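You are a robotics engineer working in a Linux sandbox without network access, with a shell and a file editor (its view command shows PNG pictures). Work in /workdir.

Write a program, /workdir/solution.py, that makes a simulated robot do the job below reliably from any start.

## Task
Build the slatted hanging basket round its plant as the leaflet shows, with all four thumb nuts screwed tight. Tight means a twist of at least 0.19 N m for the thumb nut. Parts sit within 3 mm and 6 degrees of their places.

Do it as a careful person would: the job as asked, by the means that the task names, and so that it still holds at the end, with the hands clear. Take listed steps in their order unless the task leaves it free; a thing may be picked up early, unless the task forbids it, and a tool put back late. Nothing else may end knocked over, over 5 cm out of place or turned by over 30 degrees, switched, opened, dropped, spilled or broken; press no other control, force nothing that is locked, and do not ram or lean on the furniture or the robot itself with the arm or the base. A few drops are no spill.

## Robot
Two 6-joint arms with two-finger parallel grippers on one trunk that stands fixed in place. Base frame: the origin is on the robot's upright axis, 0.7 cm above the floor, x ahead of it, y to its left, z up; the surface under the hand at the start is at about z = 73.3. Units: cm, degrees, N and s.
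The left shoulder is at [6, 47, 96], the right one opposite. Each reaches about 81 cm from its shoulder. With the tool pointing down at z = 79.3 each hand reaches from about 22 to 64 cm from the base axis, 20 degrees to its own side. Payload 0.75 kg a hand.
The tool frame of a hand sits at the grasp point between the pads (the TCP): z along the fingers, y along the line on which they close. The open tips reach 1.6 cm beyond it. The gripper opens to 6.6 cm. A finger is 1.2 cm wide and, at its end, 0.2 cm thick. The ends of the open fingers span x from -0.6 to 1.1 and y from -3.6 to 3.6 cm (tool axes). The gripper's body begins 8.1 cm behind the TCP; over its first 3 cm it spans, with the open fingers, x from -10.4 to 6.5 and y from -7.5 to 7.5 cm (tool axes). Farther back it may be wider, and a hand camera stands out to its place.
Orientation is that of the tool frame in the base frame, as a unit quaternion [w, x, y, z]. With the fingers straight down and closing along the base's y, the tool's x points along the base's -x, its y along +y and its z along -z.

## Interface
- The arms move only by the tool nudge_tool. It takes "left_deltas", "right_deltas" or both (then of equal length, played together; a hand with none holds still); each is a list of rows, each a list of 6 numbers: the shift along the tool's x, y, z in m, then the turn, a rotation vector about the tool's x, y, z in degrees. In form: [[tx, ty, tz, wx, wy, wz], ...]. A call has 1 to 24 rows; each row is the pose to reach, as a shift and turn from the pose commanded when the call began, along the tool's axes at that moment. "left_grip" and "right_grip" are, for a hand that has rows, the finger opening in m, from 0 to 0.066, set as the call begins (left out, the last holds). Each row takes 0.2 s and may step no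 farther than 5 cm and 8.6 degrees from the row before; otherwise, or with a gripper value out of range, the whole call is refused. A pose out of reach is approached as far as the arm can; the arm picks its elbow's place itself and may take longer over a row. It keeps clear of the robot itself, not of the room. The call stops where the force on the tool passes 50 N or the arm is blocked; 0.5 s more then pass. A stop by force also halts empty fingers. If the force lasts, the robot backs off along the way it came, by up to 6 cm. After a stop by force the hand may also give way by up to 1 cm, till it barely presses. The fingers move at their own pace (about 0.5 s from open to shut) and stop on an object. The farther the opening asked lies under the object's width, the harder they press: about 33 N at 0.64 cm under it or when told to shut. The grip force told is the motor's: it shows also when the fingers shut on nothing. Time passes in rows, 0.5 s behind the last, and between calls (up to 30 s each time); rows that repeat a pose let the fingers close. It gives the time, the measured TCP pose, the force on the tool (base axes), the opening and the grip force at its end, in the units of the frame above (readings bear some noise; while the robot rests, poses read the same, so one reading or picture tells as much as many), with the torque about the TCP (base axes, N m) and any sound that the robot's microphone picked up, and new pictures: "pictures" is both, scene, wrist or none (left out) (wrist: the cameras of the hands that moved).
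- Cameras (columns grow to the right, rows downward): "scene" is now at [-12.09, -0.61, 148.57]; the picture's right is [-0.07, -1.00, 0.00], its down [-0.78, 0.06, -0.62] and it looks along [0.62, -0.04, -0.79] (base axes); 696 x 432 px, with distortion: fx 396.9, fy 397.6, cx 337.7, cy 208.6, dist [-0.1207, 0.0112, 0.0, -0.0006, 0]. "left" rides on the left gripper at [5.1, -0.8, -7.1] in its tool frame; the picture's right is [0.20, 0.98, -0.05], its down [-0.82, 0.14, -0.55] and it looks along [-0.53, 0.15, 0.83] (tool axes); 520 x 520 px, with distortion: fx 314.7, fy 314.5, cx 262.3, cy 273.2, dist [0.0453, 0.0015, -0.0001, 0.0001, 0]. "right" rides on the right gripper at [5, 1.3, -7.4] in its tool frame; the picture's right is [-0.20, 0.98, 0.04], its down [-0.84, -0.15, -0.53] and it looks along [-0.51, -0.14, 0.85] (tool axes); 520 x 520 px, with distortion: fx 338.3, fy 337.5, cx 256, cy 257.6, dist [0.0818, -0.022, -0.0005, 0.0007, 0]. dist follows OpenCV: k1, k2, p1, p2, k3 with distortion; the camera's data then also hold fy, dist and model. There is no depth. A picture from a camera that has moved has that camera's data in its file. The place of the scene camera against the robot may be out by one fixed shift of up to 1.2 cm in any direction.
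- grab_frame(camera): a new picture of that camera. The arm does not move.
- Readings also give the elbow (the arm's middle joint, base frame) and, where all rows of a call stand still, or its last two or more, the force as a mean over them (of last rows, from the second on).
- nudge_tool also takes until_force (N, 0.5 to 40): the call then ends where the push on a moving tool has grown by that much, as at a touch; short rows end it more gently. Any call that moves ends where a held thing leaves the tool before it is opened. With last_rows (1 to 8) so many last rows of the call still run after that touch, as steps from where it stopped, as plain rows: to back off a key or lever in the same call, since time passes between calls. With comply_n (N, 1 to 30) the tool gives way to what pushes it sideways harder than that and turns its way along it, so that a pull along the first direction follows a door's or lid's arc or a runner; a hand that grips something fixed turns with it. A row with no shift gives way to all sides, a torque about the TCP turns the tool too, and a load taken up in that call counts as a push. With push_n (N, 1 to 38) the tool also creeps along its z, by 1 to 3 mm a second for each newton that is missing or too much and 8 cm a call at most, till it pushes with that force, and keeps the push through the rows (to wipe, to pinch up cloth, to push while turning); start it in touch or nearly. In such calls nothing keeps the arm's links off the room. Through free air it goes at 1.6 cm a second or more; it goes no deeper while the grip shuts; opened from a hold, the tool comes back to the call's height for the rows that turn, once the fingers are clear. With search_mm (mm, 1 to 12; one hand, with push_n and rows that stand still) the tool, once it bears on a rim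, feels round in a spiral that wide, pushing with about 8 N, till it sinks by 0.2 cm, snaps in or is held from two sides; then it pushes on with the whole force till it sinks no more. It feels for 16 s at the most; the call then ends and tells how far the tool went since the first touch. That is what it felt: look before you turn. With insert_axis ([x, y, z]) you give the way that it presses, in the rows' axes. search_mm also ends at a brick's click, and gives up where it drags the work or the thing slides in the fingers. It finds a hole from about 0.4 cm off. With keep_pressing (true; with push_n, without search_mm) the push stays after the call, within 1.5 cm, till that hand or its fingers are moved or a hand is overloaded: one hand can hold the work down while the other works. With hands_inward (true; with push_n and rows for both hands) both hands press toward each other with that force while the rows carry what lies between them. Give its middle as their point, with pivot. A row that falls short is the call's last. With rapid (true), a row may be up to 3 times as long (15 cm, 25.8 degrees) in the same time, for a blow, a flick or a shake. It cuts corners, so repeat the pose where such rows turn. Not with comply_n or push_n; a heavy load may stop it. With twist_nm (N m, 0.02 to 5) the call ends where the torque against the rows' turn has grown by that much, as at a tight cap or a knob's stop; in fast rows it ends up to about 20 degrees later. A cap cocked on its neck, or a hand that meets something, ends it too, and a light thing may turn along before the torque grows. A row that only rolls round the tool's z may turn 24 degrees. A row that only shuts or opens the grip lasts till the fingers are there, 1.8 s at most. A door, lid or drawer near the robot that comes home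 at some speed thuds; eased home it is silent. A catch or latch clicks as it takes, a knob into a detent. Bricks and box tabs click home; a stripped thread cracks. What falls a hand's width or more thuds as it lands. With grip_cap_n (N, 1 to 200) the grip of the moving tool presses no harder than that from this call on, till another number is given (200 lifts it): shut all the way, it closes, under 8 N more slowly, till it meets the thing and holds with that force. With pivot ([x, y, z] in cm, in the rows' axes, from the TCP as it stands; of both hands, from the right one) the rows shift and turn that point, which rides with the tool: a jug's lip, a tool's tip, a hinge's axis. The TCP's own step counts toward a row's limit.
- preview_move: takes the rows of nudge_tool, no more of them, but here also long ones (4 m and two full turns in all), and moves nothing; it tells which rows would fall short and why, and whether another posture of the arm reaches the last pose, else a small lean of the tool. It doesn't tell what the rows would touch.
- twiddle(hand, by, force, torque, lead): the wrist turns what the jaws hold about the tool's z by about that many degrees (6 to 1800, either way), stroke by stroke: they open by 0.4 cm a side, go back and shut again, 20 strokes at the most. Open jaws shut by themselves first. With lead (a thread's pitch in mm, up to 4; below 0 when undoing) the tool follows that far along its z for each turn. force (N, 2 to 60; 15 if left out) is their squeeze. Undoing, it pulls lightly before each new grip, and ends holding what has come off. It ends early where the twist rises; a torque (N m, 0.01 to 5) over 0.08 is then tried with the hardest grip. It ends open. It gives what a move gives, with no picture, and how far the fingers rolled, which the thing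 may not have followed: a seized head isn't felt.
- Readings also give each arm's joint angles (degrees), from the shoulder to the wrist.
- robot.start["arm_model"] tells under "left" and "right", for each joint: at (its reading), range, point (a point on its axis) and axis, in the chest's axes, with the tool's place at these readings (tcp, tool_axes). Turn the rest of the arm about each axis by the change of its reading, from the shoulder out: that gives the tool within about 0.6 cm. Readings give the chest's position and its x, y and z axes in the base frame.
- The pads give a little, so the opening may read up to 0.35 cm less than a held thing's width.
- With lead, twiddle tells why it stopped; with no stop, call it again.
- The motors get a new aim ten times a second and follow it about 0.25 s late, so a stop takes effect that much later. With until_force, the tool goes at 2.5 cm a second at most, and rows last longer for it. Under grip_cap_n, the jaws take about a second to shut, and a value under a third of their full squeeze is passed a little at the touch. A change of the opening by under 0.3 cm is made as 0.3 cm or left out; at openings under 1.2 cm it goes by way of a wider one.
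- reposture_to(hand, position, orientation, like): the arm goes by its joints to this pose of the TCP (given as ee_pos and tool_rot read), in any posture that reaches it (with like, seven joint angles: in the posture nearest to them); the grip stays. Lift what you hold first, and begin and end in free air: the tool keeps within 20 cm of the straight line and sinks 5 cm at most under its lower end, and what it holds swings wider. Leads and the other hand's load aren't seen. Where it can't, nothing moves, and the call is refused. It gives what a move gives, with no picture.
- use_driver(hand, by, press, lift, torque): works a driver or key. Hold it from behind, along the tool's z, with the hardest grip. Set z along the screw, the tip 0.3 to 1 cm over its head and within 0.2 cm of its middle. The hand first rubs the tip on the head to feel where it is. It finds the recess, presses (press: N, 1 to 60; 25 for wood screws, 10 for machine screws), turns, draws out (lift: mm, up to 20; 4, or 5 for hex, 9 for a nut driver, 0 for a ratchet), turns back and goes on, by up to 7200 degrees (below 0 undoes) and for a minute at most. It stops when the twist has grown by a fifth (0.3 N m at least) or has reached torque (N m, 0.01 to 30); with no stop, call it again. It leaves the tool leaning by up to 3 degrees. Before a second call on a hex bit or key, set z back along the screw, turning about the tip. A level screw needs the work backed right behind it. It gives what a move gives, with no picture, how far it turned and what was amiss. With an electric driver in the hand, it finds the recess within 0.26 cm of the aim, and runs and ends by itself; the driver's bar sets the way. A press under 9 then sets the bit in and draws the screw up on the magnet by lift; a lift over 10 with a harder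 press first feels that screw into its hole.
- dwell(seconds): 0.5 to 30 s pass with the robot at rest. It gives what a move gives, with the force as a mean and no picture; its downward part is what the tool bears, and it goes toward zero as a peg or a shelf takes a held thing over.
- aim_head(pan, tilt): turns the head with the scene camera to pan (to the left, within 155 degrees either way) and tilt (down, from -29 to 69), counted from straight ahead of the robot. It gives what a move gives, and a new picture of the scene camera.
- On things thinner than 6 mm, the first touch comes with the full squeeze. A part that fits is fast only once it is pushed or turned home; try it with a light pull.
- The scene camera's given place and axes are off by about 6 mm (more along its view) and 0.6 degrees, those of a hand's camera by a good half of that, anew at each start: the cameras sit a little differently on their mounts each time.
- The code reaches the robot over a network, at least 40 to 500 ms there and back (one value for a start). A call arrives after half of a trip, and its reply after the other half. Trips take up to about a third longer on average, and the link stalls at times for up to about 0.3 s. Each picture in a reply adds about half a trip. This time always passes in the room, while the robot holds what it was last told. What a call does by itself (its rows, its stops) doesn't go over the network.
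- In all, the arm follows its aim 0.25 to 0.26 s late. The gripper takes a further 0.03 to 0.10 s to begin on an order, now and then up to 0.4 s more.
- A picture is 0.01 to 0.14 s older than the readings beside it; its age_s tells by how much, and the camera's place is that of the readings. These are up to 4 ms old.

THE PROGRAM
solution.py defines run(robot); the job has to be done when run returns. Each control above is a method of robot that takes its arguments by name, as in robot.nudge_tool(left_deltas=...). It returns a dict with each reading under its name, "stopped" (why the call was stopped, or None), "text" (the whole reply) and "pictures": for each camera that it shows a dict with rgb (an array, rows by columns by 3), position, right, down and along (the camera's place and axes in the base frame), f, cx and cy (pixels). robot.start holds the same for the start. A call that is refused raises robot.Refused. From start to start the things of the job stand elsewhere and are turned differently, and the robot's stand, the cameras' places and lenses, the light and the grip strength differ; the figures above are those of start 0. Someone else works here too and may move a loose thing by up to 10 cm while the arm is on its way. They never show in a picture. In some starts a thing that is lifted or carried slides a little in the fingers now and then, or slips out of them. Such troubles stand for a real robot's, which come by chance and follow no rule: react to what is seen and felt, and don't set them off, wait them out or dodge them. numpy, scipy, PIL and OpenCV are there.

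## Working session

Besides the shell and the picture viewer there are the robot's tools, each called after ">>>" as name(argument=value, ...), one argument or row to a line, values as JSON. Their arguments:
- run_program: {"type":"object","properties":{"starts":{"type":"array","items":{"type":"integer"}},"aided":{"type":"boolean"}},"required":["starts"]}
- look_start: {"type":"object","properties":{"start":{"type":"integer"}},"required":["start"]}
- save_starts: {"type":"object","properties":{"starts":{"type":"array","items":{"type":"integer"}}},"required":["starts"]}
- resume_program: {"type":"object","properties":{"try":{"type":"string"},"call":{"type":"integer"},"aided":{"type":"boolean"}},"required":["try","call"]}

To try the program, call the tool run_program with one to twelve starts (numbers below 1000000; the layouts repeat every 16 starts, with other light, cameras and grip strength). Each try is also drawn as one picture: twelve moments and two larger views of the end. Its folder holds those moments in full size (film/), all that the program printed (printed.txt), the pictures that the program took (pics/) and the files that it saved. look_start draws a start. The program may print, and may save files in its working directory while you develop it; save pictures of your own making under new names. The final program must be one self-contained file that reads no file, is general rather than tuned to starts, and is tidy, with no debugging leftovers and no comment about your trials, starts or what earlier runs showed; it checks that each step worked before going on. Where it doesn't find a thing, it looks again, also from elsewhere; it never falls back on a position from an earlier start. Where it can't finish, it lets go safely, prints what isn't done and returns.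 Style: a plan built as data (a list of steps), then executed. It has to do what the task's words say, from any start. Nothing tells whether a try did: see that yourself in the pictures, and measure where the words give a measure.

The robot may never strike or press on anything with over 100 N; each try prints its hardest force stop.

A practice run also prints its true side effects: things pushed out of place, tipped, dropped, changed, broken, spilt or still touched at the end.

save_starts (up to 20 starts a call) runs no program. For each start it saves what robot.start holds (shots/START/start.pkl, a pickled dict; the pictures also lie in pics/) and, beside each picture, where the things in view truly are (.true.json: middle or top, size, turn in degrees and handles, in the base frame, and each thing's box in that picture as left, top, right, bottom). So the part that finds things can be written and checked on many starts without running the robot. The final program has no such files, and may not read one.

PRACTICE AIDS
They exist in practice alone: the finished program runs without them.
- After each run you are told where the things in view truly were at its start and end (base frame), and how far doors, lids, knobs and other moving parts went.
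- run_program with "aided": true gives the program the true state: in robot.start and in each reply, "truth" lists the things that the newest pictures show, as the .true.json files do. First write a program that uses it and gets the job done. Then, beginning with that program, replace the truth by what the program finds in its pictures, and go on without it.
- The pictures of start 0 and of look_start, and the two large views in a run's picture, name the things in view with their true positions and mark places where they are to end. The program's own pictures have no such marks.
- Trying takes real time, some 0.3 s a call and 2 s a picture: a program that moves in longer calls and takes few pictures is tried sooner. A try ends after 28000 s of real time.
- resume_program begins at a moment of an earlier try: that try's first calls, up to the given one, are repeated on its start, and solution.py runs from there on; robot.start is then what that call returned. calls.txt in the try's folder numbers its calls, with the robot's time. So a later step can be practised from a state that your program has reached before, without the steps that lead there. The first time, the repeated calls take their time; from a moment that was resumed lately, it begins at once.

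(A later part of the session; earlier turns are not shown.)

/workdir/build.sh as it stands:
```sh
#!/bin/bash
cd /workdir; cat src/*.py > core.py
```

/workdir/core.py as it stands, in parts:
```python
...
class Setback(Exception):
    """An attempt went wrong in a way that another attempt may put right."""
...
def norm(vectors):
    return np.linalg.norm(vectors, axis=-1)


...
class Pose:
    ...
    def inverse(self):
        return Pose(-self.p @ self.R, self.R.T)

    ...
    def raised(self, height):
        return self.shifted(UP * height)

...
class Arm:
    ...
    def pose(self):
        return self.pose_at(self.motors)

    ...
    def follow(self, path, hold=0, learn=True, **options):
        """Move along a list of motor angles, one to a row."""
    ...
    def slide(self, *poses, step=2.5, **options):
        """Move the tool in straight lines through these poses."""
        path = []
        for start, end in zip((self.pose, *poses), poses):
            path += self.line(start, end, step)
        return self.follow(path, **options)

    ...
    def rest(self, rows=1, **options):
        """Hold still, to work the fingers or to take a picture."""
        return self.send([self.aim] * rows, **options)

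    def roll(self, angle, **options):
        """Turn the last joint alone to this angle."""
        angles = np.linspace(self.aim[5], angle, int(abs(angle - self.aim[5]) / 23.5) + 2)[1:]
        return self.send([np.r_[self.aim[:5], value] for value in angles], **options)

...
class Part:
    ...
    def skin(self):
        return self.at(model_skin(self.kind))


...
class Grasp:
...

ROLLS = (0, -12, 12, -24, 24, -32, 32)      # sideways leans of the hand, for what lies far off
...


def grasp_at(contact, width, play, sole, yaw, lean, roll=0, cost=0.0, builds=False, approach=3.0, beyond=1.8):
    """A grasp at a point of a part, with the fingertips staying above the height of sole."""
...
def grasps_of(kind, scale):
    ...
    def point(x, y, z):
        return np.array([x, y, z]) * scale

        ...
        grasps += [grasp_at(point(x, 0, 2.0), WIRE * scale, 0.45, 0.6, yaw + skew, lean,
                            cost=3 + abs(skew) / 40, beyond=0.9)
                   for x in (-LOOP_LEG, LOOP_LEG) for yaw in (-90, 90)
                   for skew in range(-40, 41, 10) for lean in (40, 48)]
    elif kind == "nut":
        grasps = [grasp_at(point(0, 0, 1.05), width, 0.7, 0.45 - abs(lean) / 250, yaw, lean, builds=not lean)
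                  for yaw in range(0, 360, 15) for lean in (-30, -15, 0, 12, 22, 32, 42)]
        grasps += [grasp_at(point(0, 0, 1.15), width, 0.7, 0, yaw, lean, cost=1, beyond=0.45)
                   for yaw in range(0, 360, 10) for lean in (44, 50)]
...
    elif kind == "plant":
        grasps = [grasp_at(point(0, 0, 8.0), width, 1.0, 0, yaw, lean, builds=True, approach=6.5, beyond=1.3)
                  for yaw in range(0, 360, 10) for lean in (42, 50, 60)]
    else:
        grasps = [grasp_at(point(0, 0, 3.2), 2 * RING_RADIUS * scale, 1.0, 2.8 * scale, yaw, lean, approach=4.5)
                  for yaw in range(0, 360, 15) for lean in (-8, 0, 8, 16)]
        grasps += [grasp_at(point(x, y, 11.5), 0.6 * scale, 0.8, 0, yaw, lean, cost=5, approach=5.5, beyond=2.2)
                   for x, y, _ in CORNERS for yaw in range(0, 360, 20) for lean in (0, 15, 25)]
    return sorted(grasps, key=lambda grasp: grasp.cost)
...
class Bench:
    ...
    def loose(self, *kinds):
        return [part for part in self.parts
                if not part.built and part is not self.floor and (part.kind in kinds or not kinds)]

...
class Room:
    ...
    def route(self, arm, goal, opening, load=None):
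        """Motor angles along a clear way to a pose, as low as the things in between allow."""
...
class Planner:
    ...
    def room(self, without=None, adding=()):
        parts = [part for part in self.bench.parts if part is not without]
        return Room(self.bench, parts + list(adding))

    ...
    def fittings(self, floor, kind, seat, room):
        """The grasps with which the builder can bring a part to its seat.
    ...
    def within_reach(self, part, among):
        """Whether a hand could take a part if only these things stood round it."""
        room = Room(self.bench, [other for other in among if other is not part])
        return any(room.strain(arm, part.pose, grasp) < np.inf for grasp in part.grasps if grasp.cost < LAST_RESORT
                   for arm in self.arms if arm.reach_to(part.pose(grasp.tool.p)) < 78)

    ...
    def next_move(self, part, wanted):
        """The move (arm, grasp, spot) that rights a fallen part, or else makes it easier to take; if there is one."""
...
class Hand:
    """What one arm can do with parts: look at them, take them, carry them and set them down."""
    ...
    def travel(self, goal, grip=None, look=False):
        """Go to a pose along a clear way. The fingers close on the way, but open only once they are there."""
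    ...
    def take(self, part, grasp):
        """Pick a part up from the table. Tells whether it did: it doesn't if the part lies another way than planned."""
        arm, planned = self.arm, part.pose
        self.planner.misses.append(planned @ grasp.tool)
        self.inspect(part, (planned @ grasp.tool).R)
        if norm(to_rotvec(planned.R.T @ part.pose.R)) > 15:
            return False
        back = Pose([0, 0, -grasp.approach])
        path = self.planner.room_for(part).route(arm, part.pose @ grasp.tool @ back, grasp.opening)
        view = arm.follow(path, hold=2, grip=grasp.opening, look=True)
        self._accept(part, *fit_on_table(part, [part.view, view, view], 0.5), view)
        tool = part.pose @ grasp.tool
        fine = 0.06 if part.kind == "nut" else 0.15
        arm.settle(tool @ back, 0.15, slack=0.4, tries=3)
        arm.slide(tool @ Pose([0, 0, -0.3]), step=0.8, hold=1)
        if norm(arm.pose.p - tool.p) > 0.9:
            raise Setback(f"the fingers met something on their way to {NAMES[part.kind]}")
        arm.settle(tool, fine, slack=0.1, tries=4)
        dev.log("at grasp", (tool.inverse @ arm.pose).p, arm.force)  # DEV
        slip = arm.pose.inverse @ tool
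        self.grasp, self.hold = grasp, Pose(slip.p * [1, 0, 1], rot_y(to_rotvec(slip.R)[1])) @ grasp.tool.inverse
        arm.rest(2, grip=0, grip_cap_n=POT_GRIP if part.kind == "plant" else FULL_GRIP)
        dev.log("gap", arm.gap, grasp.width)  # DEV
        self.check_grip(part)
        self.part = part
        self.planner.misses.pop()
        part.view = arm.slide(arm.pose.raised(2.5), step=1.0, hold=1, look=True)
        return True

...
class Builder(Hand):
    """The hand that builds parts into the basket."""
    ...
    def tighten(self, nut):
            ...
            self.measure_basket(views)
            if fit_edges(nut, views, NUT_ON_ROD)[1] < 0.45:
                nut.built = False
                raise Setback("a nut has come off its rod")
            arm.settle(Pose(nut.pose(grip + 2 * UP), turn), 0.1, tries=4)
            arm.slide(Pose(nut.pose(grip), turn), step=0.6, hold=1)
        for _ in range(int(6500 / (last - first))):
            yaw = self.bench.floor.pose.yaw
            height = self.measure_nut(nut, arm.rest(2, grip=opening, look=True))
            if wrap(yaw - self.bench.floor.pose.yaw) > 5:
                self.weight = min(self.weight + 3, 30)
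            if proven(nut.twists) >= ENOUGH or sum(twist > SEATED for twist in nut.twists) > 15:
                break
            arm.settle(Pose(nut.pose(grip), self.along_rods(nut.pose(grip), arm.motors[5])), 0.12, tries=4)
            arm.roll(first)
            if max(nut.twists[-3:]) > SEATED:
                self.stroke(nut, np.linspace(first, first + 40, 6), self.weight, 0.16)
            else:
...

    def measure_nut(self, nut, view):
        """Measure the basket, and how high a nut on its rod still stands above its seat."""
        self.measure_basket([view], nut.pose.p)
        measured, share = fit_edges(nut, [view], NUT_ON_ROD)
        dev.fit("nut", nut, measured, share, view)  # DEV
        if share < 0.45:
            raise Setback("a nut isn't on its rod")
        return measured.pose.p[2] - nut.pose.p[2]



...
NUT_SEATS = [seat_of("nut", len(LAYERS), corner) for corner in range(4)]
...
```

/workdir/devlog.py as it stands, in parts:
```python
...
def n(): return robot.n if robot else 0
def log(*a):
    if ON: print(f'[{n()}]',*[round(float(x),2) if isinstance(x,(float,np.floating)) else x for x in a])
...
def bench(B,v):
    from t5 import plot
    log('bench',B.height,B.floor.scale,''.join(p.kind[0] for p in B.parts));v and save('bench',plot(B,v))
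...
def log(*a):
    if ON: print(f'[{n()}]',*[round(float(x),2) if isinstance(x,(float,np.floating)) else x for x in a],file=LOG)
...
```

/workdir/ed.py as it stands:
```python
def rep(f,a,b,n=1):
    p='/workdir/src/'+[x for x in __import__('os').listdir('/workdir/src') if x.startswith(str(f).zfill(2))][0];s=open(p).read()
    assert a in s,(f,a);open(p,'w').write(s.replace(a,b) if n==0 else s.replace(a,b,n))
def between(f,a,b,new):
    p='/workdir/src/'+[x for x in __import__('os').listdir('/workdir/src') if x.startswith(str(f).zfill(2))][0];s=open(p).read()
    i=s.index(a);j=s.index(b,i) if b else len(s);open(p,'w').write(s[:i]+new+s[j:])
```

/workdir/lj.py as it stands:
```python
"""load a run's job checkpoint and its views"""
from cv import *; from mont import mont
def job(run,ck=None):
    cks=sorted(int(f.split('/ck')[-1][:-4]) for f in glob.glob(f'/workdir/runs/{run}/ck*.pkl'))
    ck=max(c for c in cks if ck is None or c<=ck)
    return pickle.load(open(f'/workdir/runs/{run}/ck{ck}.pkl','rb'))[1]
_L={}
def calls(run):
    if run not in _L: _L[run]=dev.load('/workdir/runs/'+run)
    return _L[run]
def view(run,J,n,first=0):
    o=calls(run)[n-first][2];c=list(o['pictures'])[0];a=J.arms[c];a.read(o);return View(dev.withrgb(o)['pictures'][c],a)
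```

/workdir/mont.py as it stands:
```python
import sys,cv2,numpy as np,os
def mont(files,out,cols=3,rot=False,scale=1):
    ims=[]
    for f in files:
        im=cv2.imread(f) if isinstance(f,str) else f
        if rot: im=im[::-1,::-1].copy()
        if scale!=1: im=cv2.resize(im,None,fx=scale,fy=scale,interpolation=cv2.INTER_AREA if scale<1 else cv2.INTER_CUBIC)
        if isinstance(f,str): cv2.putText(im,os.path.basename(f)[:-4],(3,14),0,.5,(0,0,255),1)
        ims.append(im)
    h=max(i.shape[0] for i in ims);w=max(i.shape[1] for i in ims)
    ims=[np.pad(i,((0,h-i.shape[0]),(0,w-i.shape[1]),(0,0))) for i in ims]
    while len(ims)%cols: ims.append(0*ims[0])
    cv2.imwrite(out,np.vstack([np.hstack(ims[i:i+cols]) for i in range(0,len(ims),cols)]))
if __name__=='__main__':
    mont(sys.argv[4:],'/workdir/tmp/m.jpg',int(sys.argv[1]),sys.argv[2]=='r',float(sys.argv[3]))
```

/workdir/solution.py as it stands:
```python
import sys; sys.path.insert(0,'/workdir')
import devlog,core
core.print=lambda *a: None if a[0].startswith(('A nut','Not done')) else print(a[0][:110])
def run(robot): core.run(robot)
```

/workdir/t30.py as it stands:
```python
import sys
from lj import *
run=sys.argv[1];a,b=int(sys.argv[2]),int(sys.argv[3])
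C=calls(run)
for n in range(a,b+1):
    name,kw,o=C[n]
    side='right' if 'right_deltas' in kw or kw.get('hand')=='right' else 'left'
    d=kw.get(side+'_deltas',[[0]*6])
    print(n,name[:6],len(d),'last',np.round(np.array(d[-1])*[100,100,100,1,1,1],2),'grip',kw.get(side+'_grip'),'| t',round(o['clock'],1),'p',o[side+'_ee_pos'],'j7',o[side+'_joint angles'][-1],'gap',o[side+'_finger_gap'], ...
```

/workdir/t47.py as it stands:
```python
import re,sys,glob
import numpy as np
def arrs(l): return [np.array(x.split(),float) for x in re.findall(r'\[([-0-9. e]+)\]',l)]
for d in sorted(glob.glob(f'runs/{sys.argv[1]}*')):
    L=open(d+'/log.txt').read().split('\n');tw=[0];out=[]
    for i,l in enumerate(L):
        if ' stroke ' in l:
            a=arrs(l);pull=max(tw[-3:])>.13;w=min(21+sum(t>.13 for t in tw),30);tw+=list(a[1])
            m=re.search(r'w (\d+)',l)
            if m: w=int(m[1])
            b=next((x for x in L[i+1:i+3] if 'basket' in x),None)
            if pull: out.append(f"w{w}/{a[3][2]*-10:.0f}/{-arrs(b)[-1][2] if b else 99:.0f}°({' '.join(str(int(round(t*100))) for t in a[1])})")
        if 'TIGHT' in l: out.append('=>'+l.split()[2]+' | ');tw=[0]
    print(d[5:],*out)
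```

```bash
cd /workdir && python - <<'EOF'
from ed import *
rep(40,'''                   for yaw in range(0, 360, 10) for lean in (44, 50)]
''','''                   for yaw in range(0, 360, 10) for lean in (44, 50)]
        grasps += [grasp_at(point(0, 0, 1.15), width, 0.45, 0.1, yaw, lean, roll, cost=LAST_RESORT, beyond=0.5)
                   for yaw in range(5, 360, 10) for lean in range(-48, 49, 12) for roll in ROLLS[:3]]
''')
rep(40,'''ROLLS = (0, -12, 12, -24, 24, -32, 32)      # sideways leans of the hand, for what lies far off
''','''ROLLS = (0, -12, 12, -24, 24, -32, 32)      # sideways leans of the hand, for what lies far off
LAST_RESORT = 7                             # the cost of grasps that no plan counts on
''')
rep(70,'''for grasp in part.grasps
                   for arm in self.arms if arm.reach_to''','''for grasp in part.grasps if grasp.cost < LAST_RESORT
                   for arm in self.arms if arm.reach_to''')
EOF
./build.sh; python - <<'EOF'
from lj import *
import time
J=job('037_start169');P=J.planner;B=J.bench;n=B.loose('nut')[0];t=time.time()
f=P.fittings(B.floor,'nut',NUT_SEATS[3],P.room());m=P.next_move(n,list(f));print(m and (m[0].side,m[1].cost,m[2].p),time.time()-t)
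EOF
grep -n -B7 -A3 "met something" runs/037_start150/log.txt | cut -c1-150;  grep -n -B8 -A6 "SETBACK" runs/037_start170/log.txt | cut -c1-150; python t47.py 037
```

```text
('right', 10.1, array([ 48.6 , -36.4 ,  74.43])) 17.93598484992981
212-[466] down 3.5 [ 0.    0.03 -0.16] [-1.1 -0.2 -2.2]
213-[470] basket 0.81 [0.01 0.03 0.01] [-0.18  0.27  0.03]
214-[470] seat brown share 0.86 [0.01 0.04 0.01] [ 0.07 -0.06  0.14]
215-[470] === STEP 13 thread a brown slat of layer 5 on the rods t 1028.2 real 873
216-[470] MOVE left brown 0 [38.89  7.53 72.95] to [30.6 -0.4 72.9] -150.0 1.0 -0.27
217-[475] look brown share 0.85 [ 0.06  0.03 -0.06] [0.12 0.06 0.31] z 72.88
218-[476] look brown share 0.83 [ 0.03 -0.01 -0.01] [ 0.09 -0.08 -0.05] z 72.87
219:[479] !!! SETBACK Setback('the fingers met something on their way to a brown slat')
220-[523] find basket 1 0.8 [-0.06  0.03 -0.03] -0.07
221-[523] bench 72.9 0.95 pbbbbwwwbwfbbbssnnnn
222-[523] MOVE left brown 0 [38.85  7.5  72.94] to [30.6 -0.4 72.9] -150.0 1.0 -0.27
223-[527] look brown share 0.86 [ 0.   -0.03 -0.03] [-0.05  0.11  0.31] z 72.91
224-[528] look brown share 0.79 [ 0.04 -0.01 -0.04] [ 0.06 -0.05 -0.08] z 72.87
225:[530] !!! SETBACK Setback('the fingers met something on their way to a brown slat')
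226-[574] find basket 1 0.75 [-0.03 -0.01 -0.06] -0.04
227-[574] margin brown [39.   7.4] 0.85 0.82 90
228-[574] bench 72.9 0.95 pbbbbwwwbwfbbbssnnnn
372-[778] stroke [ 0.    0.01 -0.03 -0.    0.01  0.07 -0.01  0.06] [-1.1 -1.4  6.9] [-0.08 -0.1  -0.11] w 16
373-[780] basket 0.68 [ 0.07  0.05 -0.03] [-0.01  0.03  0.13]
374-[780] nut nut share 0.81 [-0.03 -0.01  0.28] [0. 0. 0.]
375-[791] stroke [ 0.04  0.03  0.02  0.01 -0.01 -0.01  0.01  0.04] [-1.6 -1.1  3.9] [-0.11 -0.06 -0.17] w 16
376-[793] basket 0.63 [-0.03  0.02 -0.02] [-0.06  0.06 -0.04]
377-[793] nut nut share 0.78 [-0.04 -0.03  0.2 ] [0. 0. 0.]
378-[806] stroke [ 0.03  0.06  0.02 -0.   -0.05  0.02  0.01  0.02] [1.1 0.3 4. ] [-0.02 -0.03 -0.12] w 16
379-[808] basket 0.5 [-0.05  0.06 -0.06] [ 0.01  0.06 -0.27]
380:[808] !!! SETBACK Setback("the basket isn't where it was")
381-[851] find basket 1 0.71 [ 0.01 -0.14  0.02] -0.07
382-[851] bench 74.17 1.0 pbbbbbbbbwwwwssnnfnn
383-[853] basket 0.72 [-0.03 -0.04  0.02] [-0.12  0.13  0.03]
384-[856] basket 0.64 [-0.05  0.02  0.01] [-0.1  -0.07 -0.03]
385-[856] nut nut share 0.8 [ 0.   -0.08  0.2 ] [0. 0. 0.]
386-[868] stroke [ 0.04 -0.02 -0.02 -0.05  0.   -0.01 -0.02  0.01] [-1.8 -1.6 13.7] [-0.04 -0.12 -0.16] w 16
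037_start120 w13/1/6°(20 26 26 28 11) =>0.22 |  w16/3/-0°(3 17 25 23 28) w16/3/1°(15 27 4) =>0.22 |  w16/1/0°(32 33) =>0.27 |  w16/2/9°(26 28 25 23 26) =>0.22 | 
037_start131 w20/4/-0°(20 27 23 16 9) w20/3/0°(12 25 33 29) =>0.25 |  w20/3/-0°(12 22 23 3) w20/5/0°(0 26 29 23 11) =>0.22 |  w20/2/-0°(21 28 33 45) =>0.36 |  w20/3/0°(11 18 25 33 41) =>0.32 | 
037_start150 w20/0/-0°(20 24 30 36) =>0.27 |  w20/1/0°(24 26 40) =>0.31 |  w20/1/0°(24 25 27 41) =>0.32 |  w20/0/-0°(25 39) =>0.3 | 
037_start161 w20/3/0°(23 32 39) =>0.3 |  w20/6/0°(14 20 27 29 6) =>0.22 |  w17/2/-0°(18 26 36) =>0.27 |  w17/2/0°(22 29 37) =>0.28 | 
037_start162 w20/0/1°(16 34 41) =>0.32 |  w20/0/1°(42) =>0.33 |  w20/0/0°(19 26 34) =>0.25 |  w20/0/15°(20 27 30 29 39) =>0.3 | 
037_start164 w20/1/-1°(5 10 7 3 7) w20/0/-0°(32 43) =>0.34 |  w20/0/1°(29 33) =>0.25 |  w23/1/-1°(33 42) =>0.33 |  w23/1/-0°(21 32 47) =>0.38 | 
037_start167
037_start169 w20/7/-0°(26 16 10 17) w17/2/0°(29 38) =>0.29 |  w17/3/-1°(31 24 22 23 -2) =>0.22 |  w17/3/0°(15 18 27 30 40) =>0.31 | 
037_start170 w20/3/21°(14 26 26 23 28) =>0.22 |  w23/2/5°(18 24 34 36) =>0.29 |  w23/3/1°(23 35) =>0.26 |  w23/5/1°(20 21) w23/7/-0°(6 31) =>0.22 | 
037_start172 w20/4/0°(23 28 37) =>0.28 |  w20/3/0°(14 15 25 28 35) =>0.26 |  w20/3/1°(15 21 6) w20/2/3°(21 34 36) =>0.29 |  w20/5/0°(9 -7) w20/5/0°(10 2 19 26 36) =>0.27 | 
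037_start173 w20/3/-0°(21 30 45) =>0.36 |  w20/4/0°(22 23 28 32 23) =>0.25 |  w20/4/-0°(29 19 3) =>0.21 |  w20/2/0°(27 40) =>0.31 | 
037_start175 w20/1/0°(32 34) =>0.28 |  w20/2/0°(16 31 36) =>0.28 |  w20/0/-0°(19 23 34 41) =>0.32 |  w20/-0/-0°(21 28 34) =>0.25 | 
```

```bash
cd /workdir && python t30.py 037_start150 476 480 | cut -c1-220; python t30.py 037_start150 528 531 | cut -c1-220; sed -n 229,236p runs/037_start150/log.txt; python mont.py 3 n 1 runs/037_start150/d/0476_look.jpg runs/037_start170/d/0808_basket0.jpg runs/037_start173/d/0926_nut.jpg
```

```text
476 nudge_ 10 last [-3.24  0.67  7.6  -1.62  0.57 -1.1 ] grip 0.031010755943580534 | t 1049.3 p [39.11, 7.29, 78.09] j7 -148.2 gap 3.11 gf 0.0 F [6.3, -6.5, -1.4] T [0.08, 0.1, -0.04]  []
477 nudge_ 2 last [ 0.41 -0.61 -0.04  0.45  0.48 -0.34] grip None | t 1050.5 p [39.49, 7.54, 78.1] j7 -148.2 gap 3.11 gf 0.0 F [5.9, -7.4, -2.5] T [0.09, 0.11, -0.03]  []
478 nudge_ 2 last [-0.33  0.23  0.73  0.75 -0.67  0.37] grip None | t 1051.5 p [39.35, 7.39, 78.35] j7 -148.0 gap 3.11 gf 0.0 F [-1.5, 2.0, -0.6] T [-0.01, 0.0, -0.03]  []
479 nudge_ 5 last [-0.38  0.04  3.68 -0.17 -1.17  0.17] grip None | t 1053.1 p [38.87, 7.05, 76.02] j7 -148.0 gap 3.11 gf 0.0 F [1.2, -2.0, 1.5] T [0.11, 0.11, -0.03]  []
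480 nudge_ 3 last [ 0.19  0.18 -5.57 -0.92  1.89 -0.51] grip None | t 1054.3 p [39.05, 7.37, 78.96] j7 -147.9 gap 3.11 gf 0.0 F [-0.8, 1.1, -2.3] T [-0.1, -0.1, 0.02]  []
528 nudge_ 12 last [-7.29  0.62  8.29 -1.44  0.44 -1.5 ] grip 0.031010755943580534 | t 1190.7 p [35.06, 8.02, 78.32] j7 -146.1 gap 3.11 gf 0.1 F [4.5, -5.2, -1.4] T [0.11, 0.11, -0.04]  []
529 nudge_ 2 last [ 0.34 -0.81  0.8   1.11 -0.15 -0.26] grip None | t 1191.9 p [35.34, 8.38, 78.02] j7 -145.9 gap 3.11 gf 0.1 F [3.9, -3.9, 0.1] T [0.06, 0.15, -0.02]  []
530 nudge_ 5 last [-0.44  0.25  3.31  0.41 -0.55  1.68] grip None | t 1193.5 p [35.05, 8.0, 76.15] j7 -147.1 gap 3.11 gf 0.0 F [1.8, -1.5, 1.9] T [0.11, 0.05, -0.01]  []
531 nudge_ 3 last [ 0.35  0.26 -5.57 -1.37  1.72 -0.36] grip None | t 1194.7 p [35.19, 8.15, 79.26] j7 -146.8 gap 3.11 gf 0.0 F [-0.4, -0.3, -2.6] T [-0.11, -0.08, 0.03]  []
[574] MOVE left brown 0 [38.89  7.5  72.94] to [30.6 -0.4 72.9] -150.0 1.0 -0.27
[577] look brown share 0.86 [ 0.02 -0.04 -0.05] [-0.2   0.08  0.07] z 72.89
[578] look brown share 0.89 [0.04 0.01 0.05] [-0.05 -0.02 -0.07] z 72.94
[583] at grasp [-0.03 -0.08 -0.08] [ 2.7 -3.   0.1]
[584] gap 1.6 1.7
[588] lower 0.0 [ 0.08 -0.09  0.21] [ 0.6 -1.4  1.8]
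[589] lower -0.25 [ 0.01 -0.07  0.01] [-0.2  2.2  3.4]
[590] lower -0.5 [ 0.03 -0.1   0.01] [-1.4  5.5  5.8]
```

View /workdir/tmp/m.jpg

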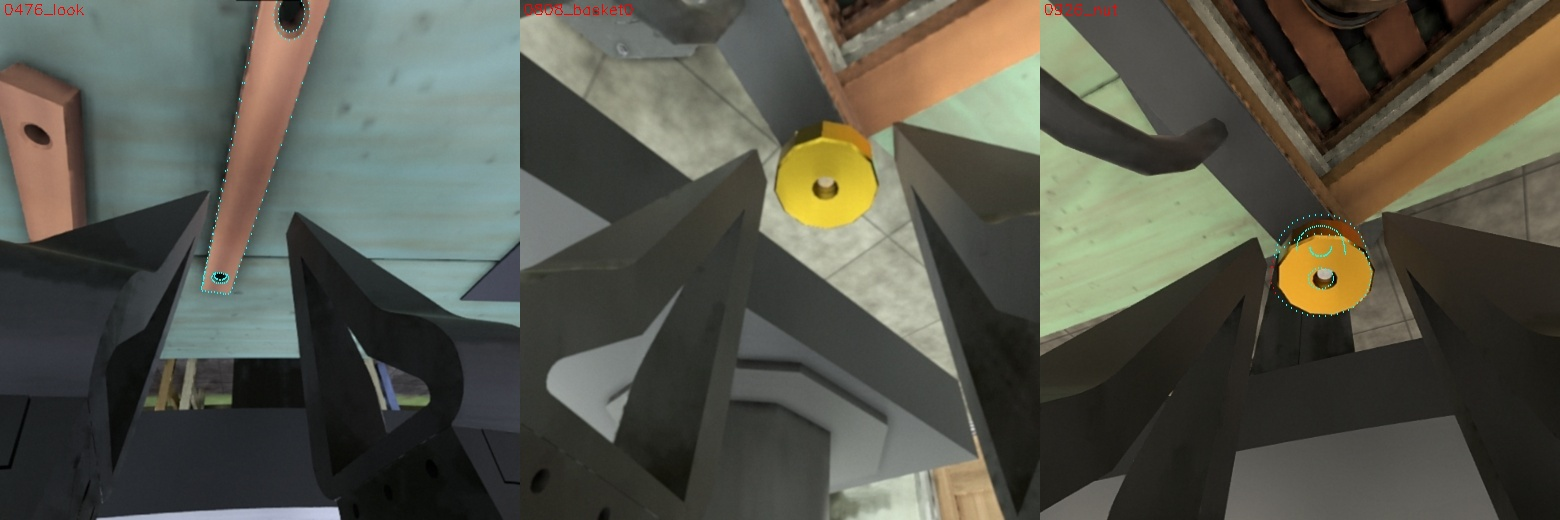

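```bash
cd /workdir && python - <<'EOF'
from ed import *
rep(80,"if norm(arm.pose.p - tool.p) > 0.9:","if norm(arm.pose.p - tool.p) > (0.9 if arm.force[2] > 5 else 1.4):")
rep(85,'''            height = self.measure_nut(nut, arm.rest(2, grip=opening, look=True))
''','''            try:
                height = self.measure_nut(nut)
            except Setback:
                arm.roll((first + last) / 2)
                height = self.measure_nut(nut)
''')
rep(85,'''    def measure_nut(self, nut, view):
        """Measure the basket, and how high a nut on its rod still stands above its seat."""
''','''    def measure_nut(self, nut):
        """Measure the basket, and how high the nut between the open fingers still stands above its seat."""
        view = self.arm.rest(2, grip=self.grasp.opening, look=True)
''')
EOF
cat dev.py stub.sh; sed -n 80,200p devlog.py
```

```text
"""development helpers: recorder"""
import pickle, numpy as np, time, cv2
np.set_printoptions(precision=2,suppress=True,linewidth=200)
class Rec:
    def __init__(s,robot,path='rec.pkl'):
        s.r=robot;s.start=robot.start;s.Refused=robot.Refused;s.f=open(path,'wb');s.n=0;s.last=robot.start
        s.put('start',{},robot.start)
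    def put(s,name,k,o):
        o=dict(o);o['pictures']={c:{a:b for a,b in p.items() if a!='rgb'} for c,p in o.get('pictures',{}).items()}
        pickle.dump((name,k,o),s.f);s.f.flush()
    def __getstate__(s): return {}
    def __setstate__(s,d): pass
    def __getattr__(s,name):
        if name.startswith('_') or name=='r': raise AttributeError(name)
        def call(**k):
            o=getattr(s.r,name)(**k);s.n+=1;s.last=o;s.put(name,k,o);return o
        return call
def load(run):
    import glob,os
    out=[];f=open(run+'/rec.pkl','rb')
    while True:
        try: out.append(pickle.load(f))
        except Exception: break
    files={c:sorted(glob.glob(f'{run}/pics/*_{c}.png'),key=lambda x:int(os.path.basename(x).split('_')[0])) for c in('left','right','scene')}
    for n,k,o in out:
        for c,p in o['pictures'].items(): p['file']=files[c].pop(0) if files[c] else None
    return out
def withrgb(o):
    o=dict(o);o['pictures']={c:dict(p,rgb=cv2.imread(p['file'])[:,:,::-1].copy()) for c,p in o['pictures'].items()};return o
class End(BaseException): pass
class Replay:
    class Refused(Exception): pass
    def __init__(s,run,stop=None):
        s.L=load(run);s.start=withrgb(s.L[0][2]);s.n=0;s.stop=stop or len(s.L)-1;s.last=s.start
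    def __getstate__(s): return {}
    def __setstate__(s,d): pass
    def __getattr__(s,name):
        if name.startswith('_') or name=='L': raise AttributeError(name)
        def call(**k):
            s.n+=1
            if s.n>s.stop: raise End('end')
            n,k0,o=s.L[s.n]
            if n!=name or set(k)!=set(k0): raise End(f'diverged at {s.n}: {n} {list(k0)} vs {name} {list(k)}')
            s.last=withrgb(o);return s.last
        return call
#!/bin/bash
# stub.sh [run ck [last]]
cd /workdir; ./build.sh
{ echo "import sys; sys.path.insert(0,'/workdir')"; echo "import devlog,core"; echo "core.print=lambda *a: None if a[0].startswith(('A nut','Not done')) else print(a[0][:110])"
[ -n "$1" ] && echo "devlog.RESUME=('$1',$2)"; [ -n "$3" ] && echo "devlog.LAST=$3"; echo "def run(robot): core.run(robot)"; } > solution.py
```

```bash
cd /workdir && cat > inject.py <<'EOF'
"""practice only: let go of carried parts now and then, to exercise the recovery"""
import numpy as np, core, devlog
P={'plant':.35,'floor':.4,'brown':.16,'white':.16,'strap':.35,'nut':.3}
def install(p=None,tighten=False,most=8):
    P.update(p or {});take,travel=core.Hand.take,core.Hand.travel;S={'fresh':False,'n':0,'kinds':[]}
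    def take2(self,part,grasp):
        r=take(self,part,grasp);S['fresh']=r;return r
    def travel2(self,goal,grip=None,look=False):
        if 'rng' not in S: S['rng']=np.random.default_rng(int(abs(self.bench.height)*1e6))
        rng=S['rng'];fresh,S['fresh']=S['fresh'],False;arm=self.arm;kind=self.part and self.part.kind
        if fresh and self.part and S['n']<most and rng.random()<P[kind] and not(kind in('plant','floor') and kind in S['kinds']):
            S['n']+=1;S['kinds'].append(kind)
            path=self.planner.room(self.part).route(arm,goal,arm.gap,core.replace(self.part,pose=self.hold).skin())
            k=int(rng.integers(1,max(2,min(len(path)-1,22))))
            arm.follow(path[:k],learn=False);arm.follow(path[k:k+2],learn=False,grip=min(6.6,arm.gap+(1.0 if kind=='plant' else .5)))
            devlog.log('DROPPED',kind,arm.pose.p-[0,0,self.bench.height],'floor frame',self.bench.floor.pose.inverse(arm.pose.p))
            arm.rest(2,grip=0);arm.anchored=False
            raise core.Setback('dropped '+kind)
        return travel(self,goal,grip,look)
    core.Hand.take,core.Hand.travel=take2,travel2
    if not tighten:
        def skip(self,nut):
            if core.norm(self.arm.pose.p-nut.pose.p)<5: self.arm.slide(self.arm.pose.raised(3.5),step=1.0)
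            return .3
        core.Builder.tighten=skip
    rec=core.Job.recover
    def recover(self):
        import pickle
        try: rec(self)
        finally: pickle.dump(self,open(f'rc{devlog.n()}.pkl','wb'))
    core.Job.recover=recover
EOF
./stub.sh && sed -i 's/^def run/import inject; inject.install(); core.ATTEMPTS=5; core.print=lambda *a: print(a[0][:110]) if a[0].startswith(("Could","The basket")) else None\ndef run/' solution.py && cat solution.py
```

```text
import sys; sys.path.insert(0,'/workdir')
import devlog,core
core.print=lambda *a: None if a[0].startswith(('A nut','Not done')) else print(a[0][:110])
import inject; inject.install(); core.ATTEMPTS=5; core.print=lambda *a: print(a[0][:110]) if a[0].startswith(("Could","The basket")) else None
def run(robot): core.run(robot)
```

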